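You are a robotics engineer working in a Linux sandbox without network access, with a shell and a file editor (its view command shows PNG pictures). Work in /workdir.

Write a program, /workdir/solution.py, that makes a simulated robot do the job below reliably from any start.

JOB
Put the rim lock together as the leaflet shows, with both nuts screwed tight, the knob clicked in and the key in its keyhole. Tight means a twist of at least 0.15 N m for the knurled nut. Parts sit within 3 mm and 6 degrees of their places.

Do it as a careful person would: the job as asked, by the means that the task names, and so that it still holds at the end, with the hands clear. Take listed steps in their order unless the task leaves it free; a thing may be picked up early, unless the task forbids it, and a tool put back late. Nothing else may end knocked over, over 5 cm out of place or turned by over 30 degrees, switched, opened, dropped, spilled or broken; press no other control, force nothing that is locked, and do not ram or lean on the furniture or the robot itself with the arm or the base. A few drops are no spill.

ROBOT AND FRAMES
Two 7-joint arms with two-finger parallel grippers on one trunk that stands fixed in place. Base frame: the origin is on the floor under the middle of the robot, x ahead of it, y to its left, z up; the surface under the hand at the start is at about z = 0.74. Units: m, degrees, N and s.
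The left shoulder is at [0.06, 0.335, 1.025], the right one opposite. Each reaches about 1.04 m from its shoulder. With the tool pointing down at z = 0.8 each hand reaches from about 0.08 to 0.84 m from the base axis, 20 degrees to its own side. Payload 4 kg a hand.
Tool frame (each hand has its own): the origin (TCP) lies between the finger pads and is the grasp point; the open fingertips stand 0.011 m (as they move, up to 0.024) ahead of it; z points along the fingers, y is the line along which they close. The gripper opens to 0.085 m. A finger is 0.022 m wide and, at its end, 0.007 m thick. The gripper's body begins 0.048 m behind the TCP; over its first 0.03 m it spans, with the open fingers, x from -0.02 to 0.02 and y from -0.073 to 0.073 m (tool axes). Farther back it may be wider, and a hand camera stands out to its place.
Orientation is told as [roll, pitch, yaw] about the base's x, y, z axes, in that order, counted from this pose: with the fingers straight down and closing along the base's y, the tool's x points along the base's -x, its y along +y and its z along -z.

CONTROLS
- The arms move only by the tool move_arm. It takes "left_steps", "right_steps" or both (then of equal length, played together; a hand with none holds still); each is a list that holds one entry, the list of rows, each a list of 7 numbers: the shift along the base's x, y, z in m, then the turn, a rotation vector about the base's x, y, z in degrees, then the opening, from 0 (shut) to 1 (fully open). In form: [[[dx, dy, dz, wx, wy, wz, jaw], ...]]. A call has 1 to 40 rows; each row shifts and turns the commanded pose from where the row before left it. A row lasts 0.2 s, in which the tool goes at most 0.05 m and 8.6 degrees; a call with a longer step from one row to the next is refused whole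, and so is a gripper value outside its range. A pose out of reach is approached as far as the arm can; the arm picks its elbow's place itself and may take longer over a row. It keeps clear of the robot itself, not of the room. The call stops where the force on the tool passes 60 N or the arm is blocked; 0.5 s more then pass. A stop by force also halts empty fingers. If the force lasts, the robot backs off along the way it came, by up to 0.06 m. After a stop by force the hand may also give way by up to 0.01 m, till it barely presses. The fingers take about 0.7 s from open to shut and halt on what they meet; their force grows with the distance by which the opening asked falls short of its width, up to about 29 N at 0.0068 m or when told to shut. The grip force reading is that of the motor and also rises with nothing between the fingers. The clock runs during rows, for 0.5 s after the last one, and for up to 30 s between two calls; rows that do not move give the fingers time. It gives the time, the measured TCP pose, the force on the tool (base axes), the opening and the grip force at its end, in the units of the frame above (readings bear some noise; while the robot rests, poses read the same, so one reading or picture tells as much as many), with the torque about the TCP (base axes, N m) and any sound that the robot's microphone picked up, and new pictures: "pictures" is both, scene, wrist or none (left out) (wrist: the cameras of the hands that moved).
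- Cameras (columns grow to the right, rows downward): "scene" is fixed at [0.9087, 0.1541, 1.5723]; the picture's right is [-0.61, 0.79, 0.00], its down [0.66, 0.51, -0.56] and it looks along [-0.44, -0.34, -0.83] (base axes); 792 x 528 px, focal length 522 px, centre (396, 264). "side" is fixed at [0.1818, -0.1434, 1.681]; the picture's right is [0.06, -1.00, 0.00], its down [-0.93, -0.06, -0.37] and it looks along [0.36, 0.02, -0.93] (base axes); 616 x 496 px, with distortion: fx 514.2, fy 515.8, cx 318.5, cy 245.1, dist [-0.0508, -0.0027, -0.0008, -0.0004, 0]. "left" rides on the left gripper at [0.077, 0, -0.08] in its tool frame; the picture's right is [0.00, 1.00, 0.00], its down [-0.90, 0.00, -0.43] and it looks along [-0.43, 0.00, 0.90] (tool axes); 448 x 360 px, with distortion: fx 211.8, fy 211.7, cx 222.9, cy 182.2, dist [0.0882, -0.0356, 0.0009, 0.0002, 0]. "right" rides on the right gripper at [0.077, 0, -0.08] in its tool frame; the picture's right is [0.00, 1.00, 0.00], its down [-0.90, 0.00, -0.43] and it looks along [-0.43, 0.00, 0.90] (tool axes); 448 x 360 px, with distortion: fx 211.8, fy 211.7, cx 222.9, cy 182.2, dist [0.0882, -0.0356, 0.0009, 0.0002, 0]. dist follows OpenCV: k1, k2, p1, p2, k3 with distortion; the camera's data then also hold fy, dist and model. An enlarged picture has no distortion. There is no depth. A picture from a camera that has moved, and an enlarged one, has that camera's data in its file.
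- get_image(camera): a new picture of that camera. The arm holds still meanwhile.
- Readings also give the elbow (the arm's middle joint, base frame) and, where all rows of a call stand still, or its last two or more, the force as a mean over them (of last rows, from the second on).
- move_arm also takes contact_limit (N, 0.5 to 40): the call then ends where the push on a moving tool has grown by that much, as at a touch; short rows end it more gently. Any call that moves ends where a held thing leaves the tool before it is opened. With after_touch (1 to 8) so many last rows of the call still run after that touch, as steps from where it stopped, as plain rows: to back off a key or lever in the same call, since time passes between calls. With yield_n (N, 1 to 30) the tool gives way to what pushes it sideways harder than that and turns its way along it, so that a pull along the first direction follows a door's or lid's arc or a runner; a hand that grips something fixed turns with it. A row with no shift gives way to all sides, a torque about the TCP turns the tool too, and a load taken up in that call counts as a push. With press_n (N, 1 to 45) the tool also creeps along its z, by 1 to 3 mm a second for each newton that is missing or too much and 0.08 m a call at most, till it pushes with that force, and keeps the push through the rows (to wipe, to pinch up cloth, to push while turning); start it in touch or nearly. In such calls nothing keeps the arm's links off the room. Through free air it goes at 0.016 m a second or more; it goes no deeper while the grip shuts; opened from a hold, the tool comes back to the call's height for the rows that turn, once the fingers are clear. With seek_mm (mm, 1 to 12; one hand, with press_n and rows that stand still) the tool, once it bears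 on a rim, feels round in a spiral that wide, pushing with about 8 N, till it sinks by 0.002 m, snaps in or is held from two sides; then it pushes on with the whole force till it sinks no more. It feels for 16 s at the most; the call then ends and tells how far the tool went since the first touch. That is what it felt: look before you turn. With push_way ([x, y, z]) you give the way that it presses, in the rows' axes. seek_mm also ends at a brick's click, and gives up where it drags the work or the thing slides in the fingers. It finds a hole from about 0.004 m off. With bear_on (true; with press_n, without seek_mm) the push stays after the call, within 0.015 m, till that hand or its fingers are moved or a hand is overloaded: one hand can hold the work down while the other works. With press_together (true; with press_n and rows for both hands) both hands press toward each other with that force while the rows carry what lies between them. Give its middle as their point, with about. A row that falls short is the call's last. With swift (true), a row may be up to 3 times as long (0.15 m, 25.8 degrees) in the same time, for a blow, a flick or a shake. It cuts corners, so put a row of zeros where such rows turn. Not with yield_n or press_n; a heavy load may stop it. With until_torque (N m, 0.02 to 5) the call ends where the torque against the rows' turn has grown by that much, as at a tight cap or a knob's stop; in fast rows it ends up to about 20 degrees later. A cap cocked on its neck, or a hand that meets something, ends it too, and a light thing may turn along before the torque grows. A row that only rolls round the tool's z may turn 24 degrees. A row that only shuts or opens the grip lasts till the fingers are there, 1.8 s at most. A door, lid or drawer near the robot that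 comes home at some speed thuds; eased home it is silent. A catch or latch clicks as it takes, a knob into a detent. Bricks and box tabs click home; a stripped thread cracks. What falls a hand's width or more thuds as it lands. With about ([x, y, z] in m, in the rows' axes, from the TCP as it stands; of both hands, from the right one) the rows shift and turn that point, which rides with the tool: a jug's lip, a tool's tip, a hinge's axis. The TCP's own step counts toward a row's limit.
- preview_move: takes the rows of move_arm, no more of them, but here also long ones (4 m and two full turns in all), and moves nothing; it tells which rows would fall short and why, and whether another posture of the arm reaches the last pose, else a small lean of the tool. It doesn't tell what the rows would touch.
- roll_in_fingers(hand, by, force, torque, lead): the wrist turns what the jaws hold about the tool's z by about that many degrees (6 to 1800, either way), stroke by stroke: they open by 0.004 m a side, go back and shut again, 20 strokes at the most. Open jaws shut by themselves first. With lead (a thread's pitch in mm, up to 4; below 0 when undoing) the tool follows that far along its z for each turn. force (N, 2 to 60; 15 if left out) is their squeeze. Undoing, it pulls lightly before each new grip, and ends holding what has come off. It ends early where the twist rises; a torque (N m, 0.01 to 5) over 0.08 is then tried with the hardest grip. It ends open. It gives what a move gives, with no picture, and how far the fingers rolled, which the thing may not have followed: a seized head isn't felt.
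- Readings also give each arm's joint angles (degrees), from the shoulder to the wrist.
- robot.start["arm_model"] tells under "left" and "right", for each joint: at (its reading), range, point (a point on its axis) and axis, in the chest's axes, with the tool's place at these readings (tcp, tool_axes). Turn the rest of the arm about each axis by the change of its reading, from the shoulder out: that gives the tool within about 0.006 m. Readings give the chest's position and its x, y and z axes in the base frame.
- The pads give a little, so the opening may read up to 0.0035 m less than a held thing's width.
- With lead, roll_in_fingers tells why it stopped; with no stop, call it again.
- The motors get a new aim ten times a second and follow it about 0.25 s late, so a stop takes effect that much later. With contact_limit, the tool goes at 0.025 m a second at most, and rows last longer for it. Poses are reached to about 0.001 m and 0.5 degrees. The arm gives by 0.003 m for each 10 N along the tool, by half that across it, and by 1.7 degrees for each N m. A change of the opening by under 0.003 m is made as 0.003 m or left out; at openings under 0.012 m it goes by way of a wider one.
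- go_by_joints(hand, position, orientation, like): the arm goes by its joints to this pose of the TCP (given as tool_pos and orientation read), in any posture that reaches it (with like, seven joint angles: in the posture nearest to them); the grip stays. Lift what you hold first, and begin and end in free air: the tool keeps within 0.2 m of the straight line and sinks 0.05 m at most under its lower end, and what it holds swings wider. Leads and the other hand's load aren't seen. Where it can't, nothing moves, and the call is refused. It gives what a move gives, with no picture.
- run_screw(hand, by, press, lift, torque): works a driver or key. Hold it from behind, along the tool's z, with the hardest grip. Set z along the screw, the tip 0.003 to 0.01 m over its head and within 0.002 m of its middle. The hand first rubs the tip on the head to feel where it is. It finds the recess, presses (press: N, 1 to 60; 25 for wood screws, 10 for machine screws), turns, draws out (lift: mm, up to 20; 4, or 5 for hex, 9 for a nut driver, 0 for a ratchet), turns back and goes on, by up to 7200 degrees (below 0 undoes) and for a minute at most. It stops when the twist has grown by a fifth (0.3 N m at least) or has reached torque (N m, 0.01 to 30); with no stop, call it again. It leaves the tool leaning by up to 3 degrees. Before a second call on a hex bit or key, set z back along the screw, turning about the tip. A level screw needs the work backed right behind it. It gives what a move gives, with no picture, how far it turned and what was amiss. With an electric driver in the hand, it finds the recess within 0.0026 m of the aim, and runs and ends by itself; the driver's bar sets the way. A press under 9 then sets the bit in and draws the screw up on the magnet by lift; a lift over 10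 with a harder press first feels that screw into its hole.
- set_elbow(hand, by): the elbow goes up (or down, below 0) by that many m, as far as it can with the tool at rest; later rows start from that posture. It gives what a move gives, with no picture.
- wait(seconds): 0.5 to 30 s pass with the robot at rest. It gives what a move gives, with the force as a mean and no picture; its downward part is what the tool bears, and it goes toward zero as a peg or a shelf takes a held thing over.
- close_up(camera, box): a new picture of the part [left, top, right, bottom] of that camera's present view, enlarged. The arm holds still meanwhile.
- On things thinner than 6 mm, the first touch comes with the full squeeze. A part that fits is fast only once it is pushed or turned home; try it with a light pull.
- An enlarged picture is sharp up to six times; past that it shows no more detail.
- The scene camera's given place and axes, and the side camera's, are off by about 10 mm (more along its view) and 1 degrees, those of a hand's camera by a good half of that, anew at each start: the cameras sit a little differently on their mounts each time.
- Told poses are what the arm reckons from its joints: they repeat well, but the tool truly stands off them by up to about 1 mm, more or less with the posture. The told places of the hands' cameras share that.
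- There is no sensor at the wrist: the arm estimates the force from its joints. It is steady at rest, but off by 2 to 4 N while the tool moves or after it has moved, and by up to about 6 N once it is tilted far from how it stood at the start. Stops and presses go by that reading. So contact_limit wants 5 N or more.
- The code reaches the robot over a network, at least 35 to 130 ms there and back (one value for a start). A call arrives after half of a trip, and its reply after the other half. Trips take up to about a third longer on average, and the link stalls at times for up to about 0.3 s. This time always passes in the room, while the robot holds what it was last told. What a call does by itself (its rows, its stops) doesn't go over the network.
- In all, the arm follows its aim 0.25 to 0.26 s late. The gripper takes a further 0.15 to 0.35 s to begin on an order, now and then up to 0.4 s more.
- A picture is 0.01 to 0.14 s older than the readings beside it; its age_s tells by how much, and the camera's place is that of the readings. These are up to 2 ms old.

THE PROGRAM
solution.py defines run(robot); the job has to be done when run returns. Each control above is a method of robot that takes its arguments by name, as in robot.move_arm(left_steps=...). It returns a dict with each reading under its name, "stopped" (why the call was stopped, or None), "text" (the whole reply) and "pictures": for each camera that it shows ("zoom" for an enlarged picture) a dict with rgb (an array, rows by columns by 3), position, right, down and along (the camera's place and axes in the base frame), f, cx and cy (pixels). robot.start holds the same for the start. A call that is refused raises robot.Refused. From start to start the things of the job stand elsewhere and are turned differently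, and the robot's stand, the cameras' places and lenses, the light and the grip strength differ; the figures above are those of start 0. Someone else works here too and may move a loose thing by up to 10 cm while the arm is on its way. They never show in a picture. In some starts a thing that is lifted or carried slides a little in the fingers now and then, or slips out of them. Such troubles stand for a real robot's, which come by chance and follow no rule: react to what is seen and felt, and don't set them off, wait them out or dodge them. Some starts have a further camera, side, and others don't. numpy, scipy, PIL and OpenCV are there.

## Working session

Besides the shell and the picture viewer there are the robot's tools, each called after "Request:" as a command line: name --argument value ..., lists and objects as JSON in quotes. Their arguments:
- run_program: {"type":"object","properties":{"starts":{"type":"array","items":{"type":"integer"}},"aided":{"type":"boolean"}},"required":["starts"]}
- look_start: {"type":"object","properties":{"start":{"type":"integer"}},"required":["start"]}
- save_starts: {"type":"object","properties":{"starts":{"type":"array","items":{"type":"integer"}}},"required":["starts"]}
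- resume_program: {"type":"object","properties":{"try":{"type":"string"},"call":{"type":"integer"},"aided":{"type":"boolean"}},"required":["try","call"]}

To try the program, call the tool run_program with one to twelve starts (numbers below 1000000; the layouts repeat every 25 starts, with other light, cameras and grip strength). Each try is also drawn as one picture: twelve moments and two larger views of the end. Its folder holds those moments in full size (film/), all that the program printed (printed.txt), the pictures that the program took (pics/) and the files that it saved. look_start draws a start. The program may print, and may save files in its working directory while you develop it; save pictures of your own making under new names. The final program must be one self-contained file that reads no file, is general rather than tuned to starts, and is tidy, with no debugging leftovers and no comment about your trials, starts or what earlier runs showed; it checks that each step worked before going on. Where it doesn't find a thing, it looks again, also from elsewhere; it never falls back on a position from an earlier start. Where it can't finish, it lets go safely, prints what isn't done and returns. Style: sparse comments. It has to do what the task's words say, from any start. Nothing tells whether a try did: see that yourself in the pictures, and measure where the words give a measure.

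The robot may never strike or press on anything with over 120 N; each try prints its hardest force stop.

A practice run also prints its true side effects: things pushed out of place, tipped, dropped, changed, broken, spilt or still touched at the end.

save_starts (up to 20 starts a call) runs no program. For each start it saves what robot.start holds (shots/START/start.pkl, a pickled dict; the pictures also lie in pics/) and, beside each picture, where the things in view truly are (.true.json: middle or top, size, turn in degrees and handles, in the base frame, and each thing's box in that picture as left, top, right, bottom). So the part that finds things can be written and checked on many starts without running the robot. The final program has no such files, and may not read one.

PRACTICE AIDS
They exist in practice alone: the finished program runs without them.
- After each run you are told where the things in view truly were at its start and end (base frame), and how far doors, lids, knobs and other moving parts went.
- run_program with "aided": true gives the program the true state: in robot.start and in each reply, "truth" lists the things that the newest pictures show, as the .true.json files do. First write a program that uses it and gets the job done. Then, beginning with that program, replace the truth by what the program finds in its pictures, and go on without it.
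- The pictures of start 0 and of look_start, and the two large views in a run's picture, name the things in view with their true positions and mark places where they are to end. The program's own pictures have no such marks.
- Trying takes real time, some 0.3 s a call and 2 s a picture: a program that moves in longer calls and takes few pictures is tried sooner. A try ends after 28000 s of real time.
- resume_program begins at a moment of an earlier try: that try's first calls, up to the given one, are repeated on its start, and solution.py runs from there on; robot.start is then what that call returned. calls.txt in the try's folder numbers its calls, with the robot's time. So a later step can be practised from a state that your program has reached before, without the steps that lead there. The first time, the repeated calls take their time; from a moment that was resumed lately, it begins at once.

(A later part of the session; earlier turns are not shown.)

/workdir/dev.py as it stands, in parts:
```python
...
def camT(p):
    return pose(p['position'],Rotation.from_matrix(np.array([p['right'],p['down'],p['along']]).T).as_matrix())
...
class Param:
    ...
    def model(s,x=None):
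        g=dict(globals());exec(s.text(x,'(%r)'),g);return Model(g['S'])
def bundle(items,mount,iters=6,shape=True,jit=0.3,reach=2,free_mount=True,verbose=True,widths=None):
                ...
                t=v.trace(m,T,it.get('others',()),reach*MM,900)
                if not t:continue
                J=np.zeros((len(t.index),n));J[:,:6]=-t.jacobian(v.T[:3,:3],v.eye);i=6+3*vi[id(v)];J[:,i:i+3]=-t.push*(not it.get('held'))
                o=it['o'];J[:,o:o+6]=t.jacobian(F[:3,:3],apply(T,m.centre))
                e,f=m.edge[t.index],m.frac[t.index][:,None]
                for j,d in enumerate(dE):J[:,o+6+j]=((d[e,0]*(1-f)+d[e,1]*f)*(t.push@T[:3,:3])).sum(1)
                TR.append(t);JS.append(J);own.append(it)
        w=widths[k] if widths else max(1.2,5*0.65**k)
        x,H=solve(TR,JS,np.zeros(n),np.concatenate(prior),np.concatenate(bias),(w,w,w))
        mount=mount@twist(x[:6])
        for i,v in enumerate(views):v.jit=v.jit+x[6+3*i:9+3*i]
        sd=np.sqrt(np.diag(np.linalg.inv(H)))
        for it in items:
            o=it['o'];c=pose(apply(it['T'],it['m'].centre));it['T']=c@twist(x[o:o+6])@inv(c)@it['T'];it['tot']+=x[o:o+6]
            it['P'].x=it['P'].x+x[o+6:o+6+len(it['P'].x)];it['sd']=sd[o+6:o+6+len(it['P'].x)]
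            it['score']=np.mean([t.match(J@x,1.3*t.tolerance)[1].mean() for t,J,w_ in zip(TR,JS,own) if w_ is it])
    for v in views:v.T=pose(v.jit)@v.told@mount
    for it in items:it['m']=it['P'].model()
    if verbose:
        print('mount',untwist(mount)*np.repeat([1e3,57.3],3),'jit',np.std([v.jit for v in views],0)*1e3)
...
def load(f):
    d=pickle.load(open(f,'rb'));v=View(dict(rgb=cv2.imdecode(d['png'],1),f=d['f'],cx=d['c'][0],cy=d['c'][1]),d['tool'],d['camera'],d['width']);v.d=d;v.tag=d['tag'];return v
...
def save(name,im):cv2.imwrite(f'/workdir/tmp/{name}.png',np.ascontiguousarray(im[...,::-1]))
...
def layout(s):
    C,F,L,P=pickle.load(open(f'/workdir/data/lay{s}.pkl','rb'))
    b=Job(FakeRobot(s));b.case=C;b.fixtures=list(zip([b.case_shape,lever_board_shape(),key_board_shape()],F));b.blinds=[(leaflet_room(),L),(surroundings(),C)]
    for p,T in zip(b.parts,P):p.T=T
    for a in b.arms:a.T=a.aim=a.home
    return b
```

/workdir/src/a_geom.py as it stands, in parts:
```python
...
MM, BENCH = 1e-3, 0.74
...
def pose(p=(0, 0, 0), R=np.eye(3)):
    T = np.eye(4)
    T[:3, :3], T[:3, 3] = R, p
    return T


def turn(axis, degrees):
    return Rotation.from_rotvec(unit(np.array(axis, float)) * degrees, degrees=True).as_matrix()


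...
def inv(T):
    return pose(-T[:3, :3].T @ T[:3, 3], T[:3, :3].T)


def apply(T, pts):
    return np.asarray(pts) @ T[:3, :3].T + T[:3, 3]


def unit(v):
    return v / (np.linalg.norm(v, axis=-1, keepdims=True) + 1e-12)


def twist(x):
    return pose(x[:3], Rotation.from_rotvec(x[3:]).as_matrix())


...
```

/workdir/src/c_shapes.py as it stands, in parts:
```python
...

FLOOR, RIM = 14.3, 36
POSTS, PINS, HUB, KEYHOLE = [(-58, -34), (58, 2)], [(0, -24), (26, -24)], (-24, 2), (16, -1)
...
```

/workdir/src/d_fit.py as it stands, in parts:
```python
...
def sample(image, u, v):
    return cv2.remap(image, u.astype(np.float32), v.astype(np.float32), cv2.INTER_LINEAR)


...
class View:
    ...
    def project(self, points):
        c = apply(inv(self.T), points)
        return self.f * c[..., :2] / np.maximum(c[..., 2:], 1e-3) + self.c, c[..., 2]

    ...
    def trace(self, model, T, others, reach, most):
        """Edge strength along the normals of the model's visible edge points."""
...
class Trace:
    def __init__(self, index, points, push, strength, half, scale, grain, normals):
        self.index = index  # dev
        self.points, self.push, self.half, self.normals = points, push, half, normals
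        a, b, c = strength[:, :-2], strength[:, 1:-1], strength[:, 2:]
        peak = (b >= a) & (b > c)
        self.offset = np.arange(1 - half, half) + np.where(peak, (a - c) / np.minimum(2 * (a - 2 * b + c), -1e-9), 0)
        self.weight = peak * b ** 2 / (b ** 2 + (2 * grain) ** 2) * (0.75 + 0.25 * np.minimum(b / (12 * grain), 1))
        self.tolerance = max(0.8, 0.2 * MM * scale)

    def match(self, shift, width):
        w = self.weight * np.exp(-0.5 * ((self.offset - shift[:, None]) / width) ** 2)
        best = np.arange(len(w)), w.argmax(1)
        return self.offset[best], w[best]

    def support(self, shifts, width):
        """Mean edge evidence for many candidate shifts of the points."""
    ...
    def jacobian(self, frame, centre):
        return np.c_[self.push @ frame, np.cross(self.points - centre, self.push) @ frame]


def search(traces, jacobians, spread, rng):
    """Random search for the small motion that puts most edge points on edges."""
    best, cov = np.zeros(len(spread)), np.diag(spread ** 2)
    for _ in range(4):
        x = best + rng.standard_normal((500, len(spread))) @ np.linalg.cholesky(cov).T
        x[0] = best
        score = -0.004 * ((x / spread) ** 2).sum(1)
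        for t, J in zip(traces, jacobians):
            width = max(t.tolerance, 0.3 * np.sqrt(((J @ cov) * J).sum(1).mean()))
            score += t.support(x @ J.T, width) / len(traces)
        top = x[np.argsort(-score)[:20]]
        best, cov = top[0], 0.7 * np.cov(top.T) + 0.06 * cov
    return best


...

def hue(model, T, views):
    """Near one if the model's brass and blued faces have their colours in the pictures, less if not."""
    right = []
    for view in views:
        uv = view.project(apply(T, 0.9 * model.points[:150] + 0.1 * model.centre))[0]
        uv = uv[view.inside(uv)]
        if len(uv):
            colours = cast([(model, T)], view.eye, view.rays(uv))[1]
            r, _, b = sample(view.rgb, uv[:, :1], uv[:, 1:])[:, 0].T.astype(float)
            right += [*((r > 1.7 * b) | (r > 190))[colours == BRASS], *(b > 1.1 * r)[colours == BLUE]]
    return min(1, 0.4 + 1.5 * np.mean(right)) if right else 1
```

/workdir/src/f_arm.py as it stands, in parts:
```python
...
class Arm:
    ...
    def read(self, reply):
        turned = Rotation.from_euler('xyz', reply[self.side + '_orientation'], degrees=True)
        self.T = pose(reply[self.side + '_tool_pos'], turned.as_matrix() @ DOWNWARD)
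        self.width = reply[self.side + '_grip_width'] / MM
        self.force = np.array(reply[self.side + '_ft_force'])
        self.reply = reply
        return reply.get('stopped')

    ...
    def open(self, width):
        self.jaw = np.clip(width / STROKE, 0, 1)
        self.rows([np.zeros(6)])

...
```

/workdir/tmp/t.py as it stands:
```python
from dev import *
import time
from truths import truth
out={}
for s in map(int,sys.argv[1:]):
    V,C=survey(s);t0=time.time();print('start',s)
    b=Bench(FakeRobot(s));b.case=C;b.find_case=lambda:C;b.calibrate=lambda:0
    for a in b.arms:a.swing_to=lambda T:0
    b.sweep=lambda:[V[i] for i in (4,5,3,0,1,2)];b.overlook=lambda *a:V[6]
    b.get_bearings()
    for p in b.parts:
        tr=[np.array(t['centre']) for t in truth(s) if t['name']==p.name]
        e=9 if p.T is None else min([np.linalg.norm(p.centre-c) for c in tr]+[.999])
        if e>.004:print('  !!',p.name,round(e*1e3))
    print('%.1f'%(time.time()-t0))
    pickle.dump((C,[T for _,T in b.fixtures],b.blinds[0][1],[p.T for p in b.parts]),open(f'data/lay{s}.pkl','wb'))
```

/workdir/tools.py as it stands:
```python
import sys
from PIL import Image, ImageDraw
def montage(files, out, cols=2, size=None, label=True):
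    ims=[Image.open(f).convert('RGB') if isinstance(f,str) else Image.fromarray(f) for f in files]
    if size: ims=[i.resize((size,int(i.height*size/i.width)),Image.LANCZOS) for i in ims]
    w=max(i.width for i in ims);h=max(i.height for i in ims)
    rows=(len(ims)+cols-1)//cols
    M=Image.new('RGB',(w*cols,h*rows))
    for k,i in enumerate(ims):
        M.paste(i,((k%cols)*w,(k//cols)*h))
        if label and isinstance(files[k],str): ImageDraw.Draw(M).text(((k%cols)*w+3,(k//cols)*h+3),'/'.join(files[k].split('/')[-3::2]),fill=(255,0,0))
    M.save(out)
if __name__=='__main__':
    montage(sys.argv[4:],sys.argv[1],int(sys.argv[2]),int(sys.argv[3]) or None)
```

```bash
cd /workdir && ./build devhook.py && cut -c1-220 runs/014_start0/printed.txt | grep -v '^ *[0-9]* *\(left\|right\|chest\)' | head -230
```

```text
1559 solution.py
   3 case 0.61 [ 0.6  -0.14  0.73] -89.7578398042677
   4  cal left 0.66 [ 607.98 -140.47  736.58] -89.81 0.14
   5  cal left 0.55 [ 607.14 -140.11  737.06] -89.83 0.24
   5  cal left 0.68 [ 605.58 -143.04  738.65] -89.75 0.14
   6  cal left 0.61 [ 607.23 -141.98  737.38] -89.81 0.1
   7  cal left 0.56 [ 609.87 -138.37  739.49] -89.72 0.25
   8  cal right 0.64 [ 612.08 -139.16  735.17] -89.88 0.08
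   9  cal right 0.67 [ 605.89 -142.36  734.57] -90.13 0.46
   9  cal right 0.64 [ 602.07 -137.66  735.5 ] -89.75 0.3
  10  cal right 0.74 [ 603.   -143.42  736.58] -89.79 0.5
  11  cal right 0.68 [ 609.28 -145.4   739.72] -89.77 0.3
  11  mounts [-0.03  2.5  -1.95 -0.    0.09  0.17  2.67  2.75 -3.77  0.14  0.29  0.29] [0.08 0.21 0.3  0.32 0.34 0.43 0.23 0.57 0.18 0.41] case [ 606.77 -140.08  739.91] -89.93376906079658 0.039823539124554976
  15 leaflet 0.63 [  3.71 208.58   3.18] -4.32024016480806
  15 board 0.45 [-175.1     0.61   -0.18   -0.05    0.04   -0.19]
  15 board 0.55 [164.83   0.09  -0.12   0.14   0.    -0.15]
  15  check brass lever 0.7 [-0.6   0.88  1.53]
  15  check blued lever 0.71 [-0.77  1.01  1.68]
  15  check door key 0.54 [ 0.12 -0.28 -0.08]
  22        0 [0.64 0.3  0.13 0.2 ] 0.64
  22  found lock cover 0.64 [-141.87 -177.42    7.76] up [-0.01 -0.01  1.  ]
  27        0 [0.74 0.29 0.28 0.11] 0.74
  27  found latch bolt 0.74 [ 212.79 -159.16    6.37] up [-0.01  0.01  1.  ]
  33        0 [0.57 0.42 0.35 0.24] 0.57
  33  found dead bolt 0.57 [  52.2  -186.83    5.93] up [ 0.03 -0.03  1.  ]
  41        0 [0.5  0.08 0.09 0.07] 0.55
  41  found door knob 0.55 [-146.49  138.17   13.7 ] up [0.9  0.31 0.31]
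  46        0 [0.78 0.61 0.15 0.09] 0.78
  46  found knurled nut 0.78 [183.13 124.98   6.33] up [0.13 0.02 0.99]
  51        0 [0.61 0.15 0.09 0.24] 0.61
  51  found knurled nut 0.61 [ -19.5  -114.42    6.34] up [-0.01 -0.01  1.  ]
  59        0 [0.48 0.24 0.22 0.24] 0.54
  59  found latch spring 0.54 [ 44.68 110.3    6.62] up [-1.    0.02 -0.05]
  64        0 [0.6  0.48 0.49 0.53] 0.6
  64  found follower 0.6 [ 74.52 -95.76  10.83] up [0.04 0.01 1.  ]
  65 == SAVE latch spring call 118 clock 150.0 158.7
  70  inspect latch spring 0.62 [0.62 0.47 0.45 0.62 0.62] [ 44.72 110.34   5.43] moved [ 0.04 -0.04 -1.19] up [-0.96  0.29 -0.  ]
       [v007 inspect latch spring]
       [v008 inspect latch spring]
  70 PLAN latch spring right 1.2 open 19 tilts 9 10
  70  hover 0.63 [ 0.14  0.39 -0.02] 0.2
       [v009 hover latch spring]
  70  closed 10.1 10 [-1.08  0.17  0.59  0.02  0.14  0.07]
  71  held [0.56 0.56] [ 0.12 -0.26  0.08] [ 0.01  0.2  -0.04]
  71  case 0.59 [-0.44  0.27  0.58 -0.02 -0.    0.03]
       [v010 held latch spring]
  71  held [0.52 0.53] [ 0.04 -0.02  0.09] [-0.01  0.13  0.17]
  72  case 0.62 [-0.04 -0.07  0.14  0.01  0.    0.05]
       [v011 held latch spring]
  72    trim [-0.29  0.34  0.  ]
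  72  down False short -0.23 miss [-0.68  0.27] F [ 0.9 -0.3  2.8]
       [v012 seated latch spring]
  74  misfit latch spring [-1.14 -0.33 -0.06] 0.7
  74  seated 0.56
  74 == SAVE latch bolt call 151 clock 150.0 233.7
  75  inspect latch bolt 0.72 [0.71 0.71 0.39 0.72 0.72] [ 212.62 -158.97    7.09] moved [0.19 0.17 0.72] up [-0.  0.  1.]
       [v013 inspect latch bolt]
       [v014 inspect latch bolt]
  75 PLAN latch bolt right 1.5 open 16.6 tilts 9 9
  75  hover 0.75 [-0.13  0.05  0.1 ] 0.5
       [v015 hover latch bolt]
  75  closed 8.0 7.6 [-0.3  -0.6   0.73  0.13  0.09  0.09]
  75  held [0.73 0.74] [ 0.45 -0.13  0.11] [-0.16 -0.4   0.19]
  75  case 0.65 [-0.19 -0.02  0.48 -0.06 -0.03 -0.03]
       [v016 held latch bolt]
  76  held [0.79 0.8 ] [-0.07 -0.    0.08] [-0.2  -0.14  0.  ]
  76  case 0.65 [-0.09  0.    0.21 -0.05 -0.06  0.07]
       [v017 held latch bolt]
  76    trim [ 0.14 -0.06  0.  ]
  76    stopped: stopped in row 6 (right hand): the force on the tool changed by as much as was asked; the commanded  F [0.6 0.  1.5]
  76  down True short 2.22 miss [0.36 0.06] F [0.6 0.  1.5]
       [v018 seated latch bolt]
  76  misfit latch bolt [-0.1   0.18  0.66] 0.6
  76  seated 0.85
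  76 == SAVE follower call 195 clock 150.0 285.2
  77  inspect follower 0.75 [0.75 0.74 0.74 0.74 0.43] [ 74.48 -95.56  10.42] moved [ 0.19  0.04 -0.41] up [-0.  0.  1.]
       [v019 inspect follower]
       [v020 inspect follower]
  77 PLAN follower right 0.3 open 26.8 tilts 9 9
  77  hover 0.82 [0.04 0.06 0.3 ] 0.4
       [v021 hover follower]
  77  closed 17.6 17.8 [ 0.1  -0.61  0.45 -0.03  0.    0.01]
  77    swing stopped: stopped (right hand): the held thing left the tool; the commanded pose is now the measured one
  77 TROUBLE the follower slipped out of the fingers
  77 == SAVE follower call 215 clock 150.0 311.2
  79        0 [0.09 0.13] 0.14
  80        1 [0.14 0.08] 0.14
  80        2 [0.05 0.1 ] 0.13
  81        3 [0.06 0.22] 0.25
  81  inspect follower 0.25 [0.09 0.07 0.06 0.06 0.1 ] [-34.91  23.07  17.55] moved [ 31.47  27.   -40.73] up [ 0.08 -0.06 -0.99]
       [v022 inspect follower]
       [v023 inspect follower]
  82  check brass lever 0.76 [ 0.42 -0.17 -0.22]
  82  check blued lever 0.8 [ 0.65 -0.2  -0.26]
  82  check knurled nut 0.62 [-0.39 -0.13 -0.43]
  84        0 [0.23 0.17 0.22 0.21] 0.27
  85        1 [0.39 0.52 0.13 0.11] 0.58
  85  found follower 0.5 [30.26  8.2  19.07] up [-0.29 -0.96  0.02]
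  87        0 [0.13 0.2 ] 0.2
  87        1 [0.49 0.22] 0.56
  88        2 [0.61 0.21] 0.61
  88        3 [0.15 0.18] 0.24
  88  inspect follower 0.61 [0.49 0.6  0.45 0.58 0.46] [28.47  6.15 23.21] moved [-2.05  1.78  4.14] up [-0.95 -0.3   0.02]
       [v026 inspect follower]
       [v027 inspect follower]
  89 ASIDE follower left 7.7
  89  hover 0.68 [-0.66  0.08  0.2 ] 0.7
       [v028 hover follower]
  89  closed 17.2 17.8 [ 0.39  0.81 -0.68 -0.19 -0.06  0.22]
  90    stopped: stopped in row 1 (left hand): the held thing left the tool; the commanded pose is now the measured o F [-1.9 -0.4 -0.3]
  90 TROUBLE the follower slipped out of the fingers
  90 == SAVE follower call 258 clock 366.8 351.1
  91        0 [0.57 0.12] 0.57
  91        1 [0.15 0.12] 0.23
  92        2 [0.15 0.05] 0.34
  92        3 [0.35 0.09] 0.41
  92  inspect follower 0.58 [0.1  0.12 0.08 0.09 0.13] [ 37.1  -11.04  26.08] moved [-16.87  -8.39 -44.41] up [-0.  0.  1.]
       [v029 inspect follower]
       [v030 inspect follower]
  93 PLAN follower right 0.9 open 26.8 tilts 9 9
  93  hover 0.75 [ 0.75 -0.24  0.09] 0.1
       [v031 hover follower]
  93  closed 17.6 17.8 [-0.23  0.41  0.39  0.09  0.1  -0.11]
  93  held [0.74 0.73] [ 0.11 -0.13  0.01] [ 0.06 -0.31 -0.24]
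  93  case 0.66 [-0.42  0.46  1.02  0.12  0.04 -0.07]
       [v032 held follower]
  94  held [0.72 0.73] [-0.02 -0.06  0.03] [-0.   -0.2  -0.41]
  94  case 0.69 [ 0.13 -0.01 -0.07  0.07  0.06 -0.06]
       [v033 held follower]
  94    trim [-0.07  0.3  -0.  ]
  94  down False short 0.53 miss [-0.03 -0.02] F [-0.5 -0.6  5.2]
       [v034 seated follower]
  94  misfit follower [-0.04  0.11  1.2 ] 0.4
  94  seated 0.71
  94 == SAVE dead bolt call 298 clock 381.7 415.8
  95  inspect dead bolt 0.62 [0.62 0.62 0.62 0.26 0.29] [  51.92 -186.59    6.29] moved [0.24 0.28 0.36] up [0.01 0.02 1.  ]
       [v035 inspect dead bolt]
       [v036 inspect dead bolt]
  95 PLAN dead bolt right 3.0 open 28.6 tilts 9 9
  95  hover 0.74 [-0.27  0.08  0.12] 0.4
       [v037 hover dead bolt]
  95  closed 19.9 19.6 [-0.45 -0.18  0.31 -0.04  0.1  -0.11]
  95  held [0.8  0.81] [ 0.26 -0.23 -0.46] [-0.42  1.46  0.12]
  96  case 0.64 [-0.38  0.32  0.28 -0.03  0.04  0.03]
       [v038 held dead bolt]
  96  held [0.82 0.81] [ 0.06 -0.02 -0.21] [-0.26  0.03  0.06]
  96  case 0.6 [-0.2   0.17 -0.01 -0.03  0.05 -0.01]
       [v039 held dead bolt]
  96    trim [-0.44  0.16 -0.  ]
  96    stopped: stopped in row 11 (right hand): the force on the tool changed by as much as was asked; the commanded F [1.5 0.2 2. ]
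  96  down True short 0.28 miss [0.05 0.08] F [1.5 0.2 2. ]
       [v040 seated dead bolt]
  96  misfit dead bolt [-0.65  0.17 -0.26] 0.5
  96  seated 0.82
  96 == SAVE brass lever call 338 clock 381.7 457.6
  97  inspect brass lever 0.79 [0.79 0.79 0.79 0.79 0.79] [-190.82  -37.73   19.02] moved [-0.23  0.4  -1.15] up [ 0. -0.  1.]
       [v041 inspect brass lever]
       [v042 inspect brass lever]
  97 PLAN brass lever right 2.2 open 28.8 tilts 0 0
  97  hover 0.88 [ 0.19 -0.42  0.07] 0.1
       [v043 hover brass lever]
  97  closed 19.1 19.8 [ 0.37  0.19  0.56 -0.06  0.3  -0.22]
  97    stopped: stopped in row 1 (right hand): the held thing left the tool; the commanded pose is now the measured  F [ 1.7  0.5 -0.3]
  97 TROUBLE the brass lever slipped out of the fingers
  97 == SAVE brass lever call 357 clock 381.7 486.6
  98        0 [0.74 0.16] 0.74
  99  inspect brass lever 0.77 [0.11 0.12 0.11 0.11 0.12] [-191.14  -36.97   18.86] moved [  0.57   1.13 -45.13] up [-0.   -0.01  1.  ]
       [v044 inspect brass lever]
       [v045 inspect brass lever]
  99 PLAN brass lever right 2.7 open 28.8 tilts 1 0
  99  hover 0.81 [-0.21  0.36  0.18] 0.3
       [v046 hover brass lever]
  99  closed 18.9 19.8 [-0.11 -0.56  0.46 -0.01  0.23 -0.1 ]
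  99  held [0.68 0.7 ] [ 0.3   0.48 -0.92] [ 0.42  0.51 -0.23]
  99  case 0.62 [-0.37  0.31  0.27 -0.06 -0.03  0.08]
       [v047 held brass lever]
  99  held [0.74 0.73] [ 0.23 -0.11 -0.23] [ 0.01  0.49 -0.08]
  99  case 0.65 [ 0.06  0.16 -0.02 -0.03  0.   -0.  ]
       [v048 held brass lever]
  99    trim [-0.41  0.48 -0.  ]
  99  down False short 1.29 miss [0.13 0.05] F [-0.3 -0.5  5.7]
       [v049 seated brass lever]
 100  misfit brass lever [-0.41  0.4  -0.19] 0.4
 100  seated 0.78
 100 == SAVE blued lever call 390 clock 381.7 529.3
 100  inspect blued lever 0.78 [0.78 0.78 0.78 0.78 0.78] [-190.89    0.25   19.2 ] moved [-0.3   0.49 -1.05] up [ 0.01 -0.01  1.  ]
       [v050 inspect blued lever]
       [v051 inspect blued lever]
 100 PLAN blued lever right 2.2 open 28.8 tilts 1 0
 101  hover 0.8 [ 0.2  -0.19  0.27] 0.5
       [v052 hover blued lever]
 101  closed 19.1 19.8 [-0.3  -0.07  1.1  -0.05 -0.04  0.03]
 101  held [0.71 0.7 ] [-0.1   0.25 -0.23] [-0.07  0.31  0.35]
 101  case 0.62 [-0.43  0.36  0.62 -0.07 -0.05  0.07]
       [v053 held blued lever]
 101  held [0.69 0.73] [ 0.57  0.02 -0.7 ] [-0.75  0.56 -0.27]
 101  case 0.66 [-0.06 -0.16 -0.22 -0.02 -0.   -0.03]
       [v054 held blued lever]
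 101    trim [ 0.01  0.28 -0.  ]
 101  down False short 0.43 miss [ 0.26 -0.26] F [ 1.4 -2.1  2.3]
       [v055 seated blued lever]
 101  misfit blued lever [-0.46 -0.36 -0.35] 0.1
 101  seated 0.78
 101 == SAVE lock cover call 425 clock 381.7 569.8
 102  inspect lock cover 0.81 [0.81 0.81 0.81 0.81 0.81] [-142.14 -177.35    6.77] moved [ 0.07  0.27 -0.98] up [0. 0. 1.]
       [v056 inspect lock cover]
       [v057 inspect lock cover]
 103 PLAN lock cover right 0.0 open 35 tilts 0 0
 103  hover 0.75 [-0.1  -0.13  0.46] 0.1
       [v058 hover lock cover]
 103  closed 26.0 26 [-0.32 -0.14  0.02  0.07  0.16  0.2 ]
 103  held [0.72 0.73] [ 0.1  -0.11 -0.38] [0.03 0.   0.1 ]
 103  case 0.61 [-0.18  0.05 -0.06  0.   -0.02 -0.07]
       [v059 held lock cover]
 104  held [0.73 0.74] [-0.06 -0.02  0.  ] [-0.07  0.06 -0.02]
 104  case 0.48 [ 0.24  0.19 -0.34  0.11  0.02  0.01]
       [v060 held lock cover]
 104    trim [-0.01  0.36 -0.  ]
 104  down False short 0.59 miss [0.06 0.48] F [1.  0.6 3.7]
       [v061 seated lock cover]
 104  misfit lock cover [ 0.29 -0.45 -0.3 ] 0.1
 104  seated 0.68
 104 == SAVE knurled nut call 483 clock 381.7 611.4
 106        0 [0.36 0.1 ] 0.36
 106        1 [0.11 0.19] 0.19
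 106        2 [0.23 0.07] 0.23
 106  inspect knurled nut 0.39 [0.39 0.36 0.37 0.25 0.33] [183.42 123.96   6.58] moved [-1.02 -0.3   0.25] up [ 0.01 -0.01  1.  ]
       [v062 inspect knurled nut]
       [v063 inspect knurled nut]
 107  check door key 0.57 [ 0.25 -0.37  1.16]
 108        0 [0.67 0.14 0.12 0.15] 0.67
```

```bash
cd /workdir && cut -c1-260 runs/015_start0/printed.txt | tail -60; ls runs/016_start0; ls shots/0 shots/0/pics; cat truths.py
```

```text
   2    stopped: stopped in row 11 (right hand): the force on the tool changed by as much as was asked; the commanded F [2.  0.8 2.8]
   2 touch 93.26049511825696 [2.  0.8 2.8]
   2    press None [1.6 0.8 8.2] [ 0.58  0.45 -0.1 ] ['clock: 1132.0'] ['stopped', 'text', 'clock', 'left_tool_pos', 'left_orientation', 'left_ft_force', 'left_mean force', 'left_torque', 'left_grip_width', 'left_grip_force', 'left_joint angles', 'left_elbow',
   2 8 93.16049511825697 [1.6 0.8 8.2]
   2    press None [ 0.4  0.3 13.7] [ 0.5  0.5 -0.5] ['clock: 1134.6'] ['stopped', 'text', 'clock', 'left_tool_pos', 'left_orientation', 'left_ft_force', 'left_mean force', 'left_torque', 'left_grip_width', 'left_grip_force', 'left_joint angles', 'left_elbow',
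   2 14 92.66049511825702 [ 0.4  0.3 13.7]
   2    SOUND 640 heard: snap
   2    press None [-1.5 -1.  20.9] [-0.2  0.3 -1. ] ['clock: 1137.2', 'heard: snap'] ['stopped', 'text', 'clock', 'left_tool_pos', 'left_orientation', 'left_ft_force', 'left_mean force', 'left_torque', 'left_grip_width', 'left_grip_force', 'left_joint angles'
   2 22 91.66049511825702 [-1.5 -1.  20.9]
   2    press None [-5.4 -2.9 32.6] [ 0.   0.  -0.1] ['clock: 1139.8'] ['stopped', 'text', 'clock', 'left_tool_pos', 'left_orientation', 'left_ft_force', 'left_mean force', 'left_torque', 'left_grip_width', 'left_grip_force', 'left_joint angles', 'left_elbow',
   2 32 91.56049511825704 [-5.4 -2.9 32.6]
   2    press None [2.  0.7 2.2] [-0.7 -0.9  0.7] ['clock: 1142.3'] ['stopped', 'text', 'clock', 'left_tool_pos', 'left_orientation', 'left_ft_force', 'left_mean force', 'left_torque', 'left_grip_width', 'left_grip_force', 'left_joint angles', 'left_elbow', 'r
   2 3 92.26049511825696 [2.  0.7 2.2]
   2    stopped: stopped in row 7 (right hand): the force on the tool changed by as much as was asked; the commanded  F [ 1.2 -0.1  2.5]
   2 touch 92.06049511825698 [ 1.2 -0.1  2.5]
   2 == SAVE door key call 646 clock 0.0 1147.7
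   2  inspect door key 0.6 [0.6  0.37 0.29 0.21 0.2 ] [193.57  25.76  43.68] moved [-0.53  0.17 -0.54] up [-0.09 -0.    1.  ]
       [v001 inspect door key]
       [v002 inspect door key]
   3 PLAN door key right 0.6 open 13.3 tilts 14 9
   3  hover 0.7 [ 0.2   0.08 -0.01] 0.5
       [v003 hover door key]
   3  closed 4.4 4.3 [ 0.15 -0.01  0.88  0.04  0.13 -0.11]
   3  held [0.74 0.75] [-0.22 -0.09 -0.01] [ 0.13 -0.97  0.12]
   3  case 0.78 [-0.19  0.18  0.63 -0.31  0.04 -0.15]
       [v004 held door key]
   3  held [0.68 0.69] [-0.05 -0.09  0.13] [-0.06 -0.04  0.01]
   3  case 0.76 [ 0.19  0.16 -0.09 -0.18  0.03 -0.02]
       [v005 held door key]
   3    trim [ 0.15 -0.05  0.  ]
   3  down False short -0.52 miss [ 0.15 -0.15] F [ 0.4 -0.1  3.4]
       [v006 seated door key]
   3  misfit door key [ 0.45 -0.26 -0.6 ] 0.8
   3  seated 0.57
calls.txt
film
film.png
pics
printed.txt
solution.py
v001.pkl
v002.pkl
v003.pkl
v004.pkl
v005.pkl
v006.pkl
v007.pkl
shots/0:
pics
start.pkl

shots/0/pics:
000_left.json
000_left.png
000_left.true.json
000_right.json
000_right.png
000_right.true.json
000_scene.json
000_scene.png
000_scene.true.json
000_side.json
000_side.png
000_side.true.json
import json,glob,sys,pickle
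names=['latch bolt','latch spring','follower','dead bolt','brass lever','blued lever','lock cover','door key','knurled nut','door knob']
def truth(s):
    T={}
    for f in glob.glob(f'shots/{s}/pics/*.true.json'):
        for t in json.load(open(f))['things']:
            T[(t['name'],tuple(t['centre']))]=t
    return list(T.values())
if __name__=='__main__':
  S=sorted(int(d.split('/')[1]) for d in glob.glob('shots/*'))
  for n in names:
    print(n)
    for s in S:
        for t in truth(s):
            if t['name']==n: print('  ',s,t['centre'],t['yaw'],t['tilt'],t['foot_top_z'],t['size'] if s==0 else '')
  for s in S:
    st=pickle.load(open(f'shots/{s}/start.pkl','rb'))
    print(s,st['left_tool_pos'],st['left_orientation'],st['right_tool_pos'],st['right_orientation'],st['chest position'],st['chest axes'][0],{k:(v['rgb'].shape[:2],round(v['f'])) for k,v in st['pictures'].items()})
```

```bash
cd /workdir && export OMP_NUM_THREADS=1 OPENBLAS_NUM_THREADS=1 && cat > tmp/t3.py <<'E'
from dev import *
I=[]
for i in range(1,8):
    v=load(f'runs/016_start0/v{i:03d}.pkl');d=v.d;L=d['L'];x,y=d['xy']
    U,W=np.meshgrid(np.arange(x-55,x+55,1/3.1),np.arange(y+45,y-45,-1/3.1))
    uv,_=v.project(apply(L,np.dstack([U,W,0*U])*MM));I.append(sample(v.rgb,uv[...,0],uv[...,1]))
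I.append(0*I[0])
save('a',np.vstack([np.hstack(I[i:i+4]) for i in (0,4)]))
E
./py tmp/t3.py
```

```text
(no output)
```

View /workdir/tmp/a.png

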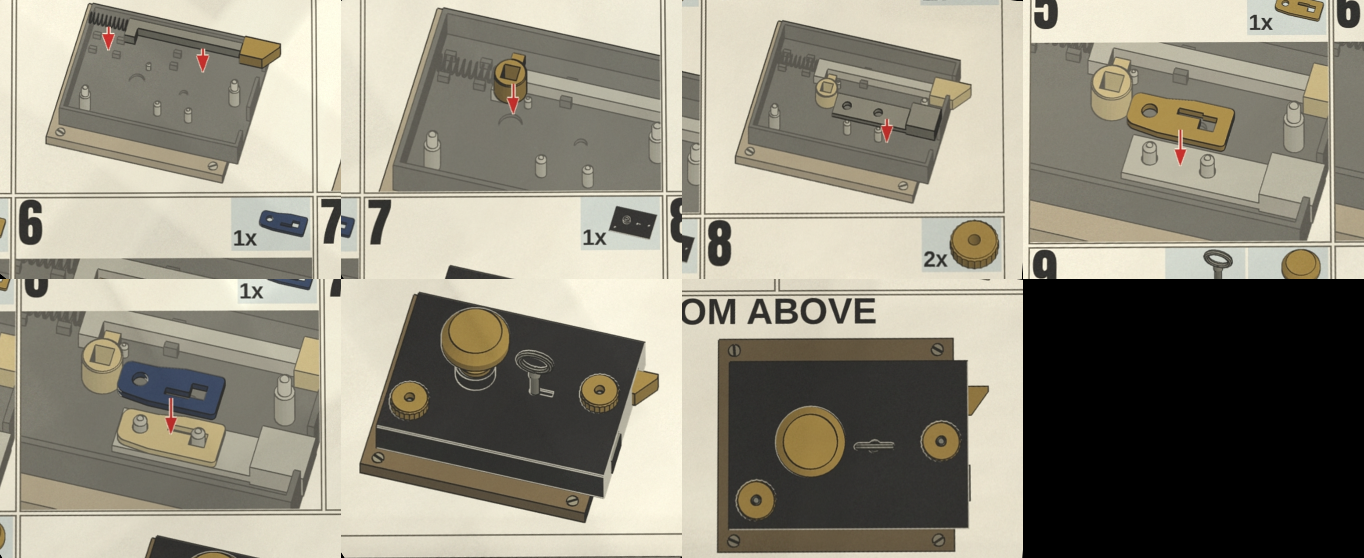

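```bash
cd /workdir && export OMP_NUM_THREADS=1 OPENBLAS_NUM_THREADS=1 && cat > tmp/t3.py <<'E'
from dev import *
I=[]
for s in range(12):
    C,F,L,P=pickle.load(open(f'/workdir/data/lay{s}.pkl','rb'))
    st=pickle.load(open(f'shots/{s}/start.pkl','rb'))
    k='side' if 'side' in st['pictures'] else 'scene'
    best=None
    for k,p in st['pictures'].items():
        if k not in('scene','side'):continue
        U,W=np.meshgrid(np.arange(-210,210,1/.8),np.arange(300,0,-1/.8))
        Pw=apply(L@pose(R=turn(X,62)),np.dstack([U,W,0*U])*MM)
        c=apply(inv(camT(p)),Pw);x=p['f']*c[...,0]/c[...,2]+p['cx'];y=p['f']*c[...,1]/c[...,2]+p['cy']
        area=np.ptp(x)*np.ptp(y)*(unit(np.array(p['position'])-Pw[100,100])@(L@pose(R=turn(X,62)))[:3,2]>0)
        if best is None or area>best[0]:best=area,sample(p['rgb'],x,y)
    im=best[1].copy();cv2.putText(im,str(s),(5,25),0,.9,(255,0,0),2);I.append(im)
save('a',np.vstack([np.hstack(I[i:i+4]) for i in (0,4,8)]))
E
./py tmp/t3.py
```

```text
(no output)
```

View /workdir/tmp/a.png

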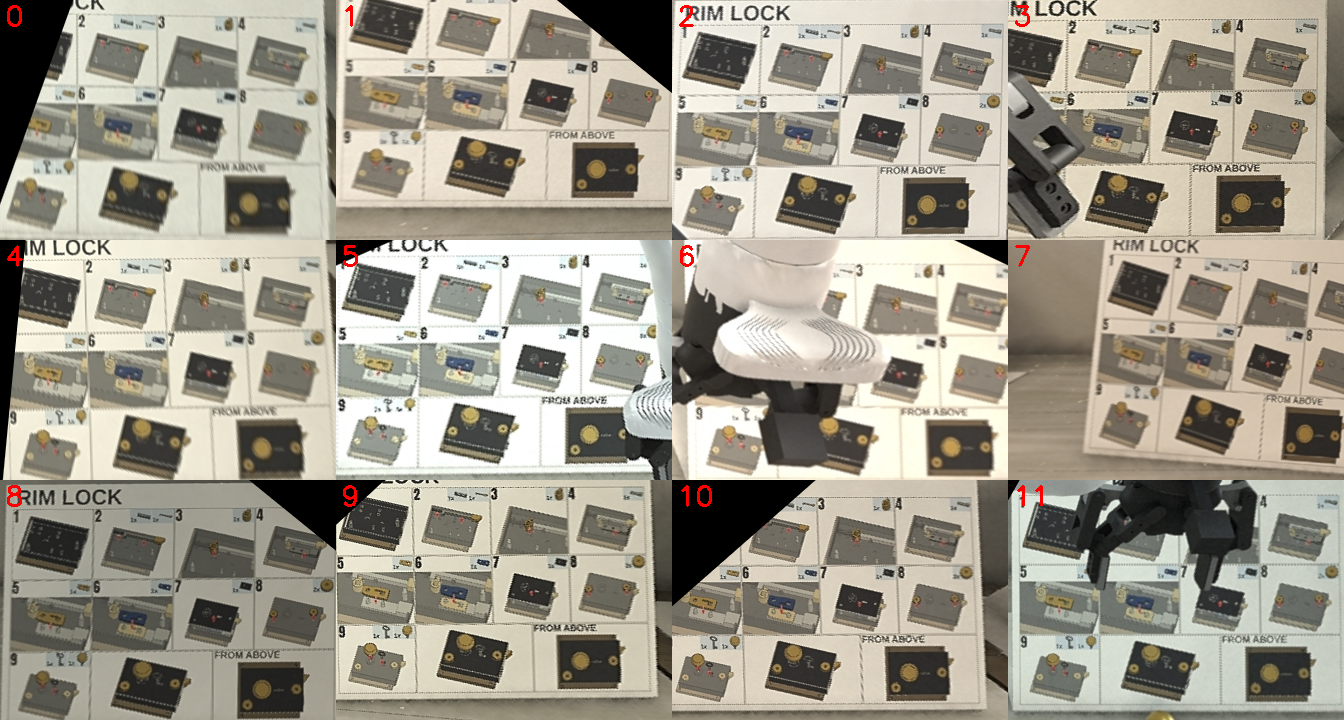

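```bash
cd /workdir && export OMP_NUM_THREADS=1 OPENBLAS_NUM_THREADS=1 && cp -r src src_v1 && python3 - <<'E'
import re
s=open('src/d_fit.py').read()
a=s.index('def search(traces');b=s.index('def hue(')
s=s[:a]+'''def search(traces, jacobians, spread, play, rng):
    """Random search for the small motion that puts most edge points on edges."""
    best, cov = np.zeros(len(spread)), np.diag(spread ** 2)
    for _ in range(4):
        x = best + rng.standard_normal((500, len(spread))) @ np.linalg.cholesky(cov).T
        x[0] = best
        score = -0.004 * ((x / spread) ** 2).sum(1)
        for t, J in zip(traces, jacobians):
            width = max(t.tolerance, 0.8 * play * t.scale, 0.3 * np.sqrt(((J @ cov) * J).sum(1).mean()))
            score += t.support(x @ J.T, width) / len(traces)
        top = x[np.argsort(-score)[:20]]
        best, cov = top[0], 0.7 * np.cov(top.T) + 0.06 * cov
    return best


def solve(traces, jacobians, x, prior, bias, widths):
    for width in widths:
        H, g = np.diag(1 / prior ** 2), -bias / prior ** 2
        for t, J in zip(traces, jacobians):
            offset, w = t.match(J @ x, width * t.tolerance)
            w = w * min(1, 60 / len(w)) / t.tolerance ** 2
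            H, g = H + J.T @ (J * w[:, None]), g + J.T @ (w * offset)
        x = np.linalg.solve(H, g)
    return x


def fit(model, T, views, spread, others=(), held=False, rounds=3, most=260):
    """Refines a pose; spread is how far off it may be (mm and degrees). A held pose is in tool axes.

    Returns the pose and the share of its edge points that lie on edges. Each of several views may itself be a
    little out of place.
    """
    spread = np.array(spread, float) * np.repeat([MM, np.pi / 180], 3)
    play = 0.5 * MM if len(views) > 1 else 1e-6
    prior = np.r_[spread, np.full(3 * len(views), play)]
    total, score, rng = np.zeros(len(prior)), 0, np.random.default_rng(0)
    for i in range(rounds):
        reach = 2.5 * (spread[:3].max() + model.radius * spread[3:].max() / 2) / (1 + 2 * i) + play
        traces, jacobians = [], []
        for view, own in zip(views, np.arange(6, len(prior)).reshape(-1, 3)):
            frame = view.tool if held else pose(total[own])
            t = view.trace(model, frame @ T, others, reach, most)
            if t:
                J = np.zeros((len(t.points), len(prior)))
                J[:, :6], J[:, own] = t.jacobian(frame[:3, :3], apply(frame @ T, model.centre)), t.push
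                traces.append(t)
                jacobians.append(J)
        if not traces:
            return T, 0
        x = np.zeros(len(prior))
        if i < rounds - 1:
            x[:6] = search(traces, [J[:, :6] for J in jacobians], spread / (1 + 3 * i), play * (i == 0), rng)
        x = solve(traces, jacobians, x, prior, total, (2.5, 1.8, 1.3, 1.3))
        total += x
        centre = pose(apply(T, model.centre))
        T = centre @ twist(x[:6]) @ inv(centre) @ T
        score = np.average([t.score(J @ x) for t, J in zip(traces, jacobians)], weights=[len(J) for J in jacobians])
    return T, score


'''+s[b:]
s=s.replace('''        self.points, self.push, self.half, self.normals = points, push, half, normals
''','''        self.points, self.push, self.half, self.scale, self.normals = points, push, half, scale, normals
''')
open('src/d_fit.py','w').write(s)
s=open('src/c_shapes.py').read()
s=s.replace('FLOOR, RIM = 14.3, 36','FLOOR, RIM = 14.5, 36')
open('src/c_shapes.py','w').write(s)
E
sed -i 's/x,H=solve(TR/x=solve(TR/; s/sd=np.sqrt(np.diag(np.linalg.inv(H)))/sd=0*x/' dev.py
(./py tmp/t.py 0 1 2 3 4 5 > tmp/o1 2>&1 &) ; ./py tmp/t.py 6 7 8 9 10 11 > tmp/o2 2>&1; sleep 20; cat tmp/o1 tmp/o2 | grep -v board | cut -c1-110 | awk '/^start/{print} /!!/{print} /^ +[0-3] \[/{printf "%s | ", $0} /found/{print $2,$3,$4}' | sed 's/  */ /g'
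```

```text
start 0
 0 [0.74 0.29 0.14 0.14] 0.74 | lock cover 0.74
 0 [0.78 0.3 0.22 0.18] 0.78 | latch bolt 0.78
 0 [0.7 0.34 0.29 0.27] 0.7 | dead bolt 0.7
 0 [0.53 0.09 0.09 0.19] 0.56 | door knob 0.56
 0 [0.8 0.69 0.14 0.16] 0.8 | knurled nut 0.8
 0 [0.69 0.14 0.16 0.12] 0.69 | knurled nut 0.69
 0 [0.49 0.23 0.27 0.13] 0.58 | latch spring 0.58
 0 [0.66 0.51 0.42 0.55] 0.66 | follower 0.66 [
start 1
 0 [0.71 0.35 0.22 0.22] 0.71 | lock cover 0.71
 0 [0.71 0.44 0.1 0.11] 0.71 | latch bolt 0.71
 0 [0.69 0.26 0.35 0.28] 0.69 | dead bolt 0.69
 0 [0.64 0.07 0.06 0.05] 0.64 | door knob 0.64
 0 [0.61 0.58 0.15 0.16] 0.61 | knurled nut 0.61
 0 [0.58 0.15 0.16 0.12] 0.58 | knurled nut 0.58
 0 [0.44 0.21 0.19 0.15] 0.49 | latch spring 0.49
 0 [0.63 0.49 0.21 0.13] 0.63 | follower 0.63 [-153.638
start 2
 0 [0.76 0.31 0.39 0.15] 0.76 | lock cover 0.76
 0 [0.62 0.16 0.22 0.14] 0.62 | latch bolt 0.62
 0 [0.7 0.31 0.31 0.23] 0.7 | dead bolt 0.7
 0 [0.59 0.05 0.12 0.11] 0.59 | door knob 0.59
 0 [0.57 0.59 0.09 0.13] 0.59 | knurled nut 0.59
 0 [0.57 0.09 0.13 0.11] 0.57 | knurled nut 0.57
 0 [0.38 0.2 0.2 0.25] 0.41 | 1 [0.29 0.22 0.14 0.23] 0.36 | latch spring 0.41
 0 [0.55 0.52 0.53 0.5 ] 0.55 | follower 0.55 [
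start 3
 0 [0.82 0.17 0.4 0.23] 0.82 | lock cover 0.82
 0 [0.71 0.35 0.34 0.23] 0.71 | latch bolt 0.71
 0 [0.77 0.29 0.37 0.23] 0.77 | dead bolt 0.77
 0 [0.61 0.08 0.12 0.06] 0.61 | door knob 0.61
 0 [0.66 0.68 0.14 0.2 ] 0.68 | knurled nut 0.68
 0 [0.66 0.14 0.2 0.15] 0.66 | knurled nut 0.66
 0 [0.55 0.19 0.33 0.18] 0.66 | latch spring 0.66
 0 [0.75 0.54 0.59 0.65] 0.75 | follower 0.75 [-27.333
start 4
 0 [0.77 0.24 0.12 0.28] 0.77 | lock cover 0.77
 0 [0.66 0.11 0.11 0.12] 0.66 | latch bolt 0.66
 0 [0.63 0.17 0.45 0.29] 0.63 | dead bolt 0.63
 0 [0.48 0.06 0.11 0.05] 0.48 | door knob 0.48
 0 [0.57 0.57 0.11 0.21] 0.57 | knurled nut 0.57
 0 [0.57 0.11 0.21 0. ] 0.57 | knurled nut 0.57
 0 [0.35 0.27 0.25 0.18] 0.43 | 1 [0.41 0.42 0.28 0.2 ] 0.48 | latch spring 0.43
 0 [0.56 0.61 0.12 0.18] 0.61 | follower 0.61 [-135.931
start 5
 0 [0.83 0.36 0.41 0.2 ] 0.83 | lock cover 0.83
 0 [0.69 0.24 0.19 0.14] 0.69 | latch bolt 0.69
 0 [0.66 0.32 0.39 0.33] 0.66 | dead bolt 0.66
 0 [0.09 0.08 0.09 0.11] 0.12 | 1 [0.63 0.1 0.07 0.07] 0.63 | door knob 0.55
 0 [0.67 0.68 0.14 0.1 ] 0.68 | knurled nut 0.68
 0 [0.67 0.14 0.1 0.14] 0.67 | knurled nut 0.67
 0 [0.14 0.54 0.22 0.13] 0.59 | latch spring 0.59
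 0 [0.22 0.16 0.24 0.13] 0.24 | 1 [0.33 0.55 0.18 0.16] 0.59 | follower 0.51 [-57.963
 !! follower 5
start 6
 0 [0.74 0.19 0.22 0.2 ] 0.74 | lock cover 0.74
 0 [0.64 0.12 0.11 0.1 ] 0.64 | latch bolt 0.64
 0 [0.69 0.28 0.27 0.26] 0.69 | dead bolt 0.69
 0 [0.48 0.2 0.32 0.28] 0.54 | door knob 0.54
 0 [0.67 0.59 0.08 0.1 ] 0.67 | knurled nut 0.67
 0 [0.59 0.08 0.1 0.2 ] 0.59 | knurled nut 0.59
 0 [0.32 0.31 0. 0.21] 0.44 | latch spring 0.44
 0 [0.54 0.6 0.48 0.12] 0.6 | follower 0.6 [
start 7
 0 [0.79 0.24 0.35 0.28] 0.79 | lock cover 0.79
 0 [0.71 0.13 0.12 0.21] 0.71 | latch bolt 0.71
 0 [0.75 0.33 0.37 0.49] 0.75 | dead bolt 0.75
 0 [0.58 0.12 0.18 0.07] 0.58 | door knob 0.58
 0 [0.75 0.66 0.29 0.16] 0.75 | knurled nut 0.75
 0 [0.66 0.29 0.16 0.14] 0.66 | knurled nut 0.66
 0 [0.51 0.23 0.29 0.29] 0.58 | latch spring 0.58
 0 [0.75 0.65 0.59 0.1 ] 0.75 | follower 0.75 [-19.496
start 8
 0 [0.76 0.17 0.18 0.23] 0.76 | lock cover 0.76
 0 [0.78 0.42 0.16 0.31] 0.78 | latch bolt 0.78
 0 [0.67 0.39 0.33 0.28] 0.67 | dead bolt 0.67
 0 [0.54 0.12 0.05 0.12] 0.58 | door knob 0.58
 0 [0.64 0.67 0.14 0.12] 0.67 | knurled nut 0.67
 0 [0.64 0.14 0.12 0.11] 0.64 | knurled nut 0.64
 0 [0.51 0.17 0.22 0.28] 0.54 | latch spring 0.54
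 0 [0.44 0.48 0.48 0.15] 0.65 | follower 0.65 [
start 9
 0 [0.8 0.39 0.18 0.15] 0.8 | lock cover 0.8
 0 [0.72 0.23 0.34 0.06] 0.72 | latch bolt 0.72
 0 [0.73 0.32 0.31 0.33] 0.73 | dead bolt 0.73
 0 [0.57 0.05 0.06 0.08] 0.57 | door knob 0.57
 0 [0.68 0.42 0.16 0.1 ] 0.68 | knurled nut 0.68
 0 [0.42 0.16 0.1 0.15] 0.42 | 1 [0.27 0.15 0.16 0.16] 0.27 | 2 [0.36 0.37 0.14 0.12] 0.37 | knurled nut 0.42
 0 [0.54 0.19 0.27 0.13] 0.57 | latch spring 0.57
 0 [0.72 0.48 0.61 0.44] 0.72 | follower 0.72 [-252.035
start 10
 0 [0.78 0.34 0.31 0.16] 0.78 | lock cover 0.78
 0 [0.6 0.19 0.28 0.15] 0.6 | latch bolt 0.6
 0 [0.68 0.36 0.23 0.33] 0.68 | dead bolt 0.68
 0 [0.59 0.15 0.16 0.12] 0.59 | door knob 0.59
 0 [0.65 0.7 0.26 0.11] 0.7 | knurled nut 0.7
 0 [0.65 0.26 0.11 0.1 ] 0.65 | knurled nut 0.65
 0 [0.51 0.19 0.34 0.34] 0.63 | latch spring 0.63
 0 [0.55 0.55 0.08 0.15] 0.55 | follower 0.55 [-22.361
start 11
 0 [0.77 0.25 0.28 0.19] 0.77 | lock cover 0.77
 0 [0.76 0.19 0.33 0.09] 0.76 | latch bolt 0.76
 0 [0.7 0.23 0.3 0.26] 0.7 | dead bolt 0.7
 0 [0.59 0.15 0.04 0.07] 0.59 | door knob 0.59
 0 [0.71 0.63 0.15 0.28] 0.71 | knurled nut 0.71
 0 [0.63 0.15 0.23 0.28] 0.63 | knurled nut 0.63
 0 [0.43 0.23 0.29 0.29] 0.46 | latch spring 0.46
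 0 [0.62 0.46 0.57 0.09] 0.62 | follower 0.62 [
```

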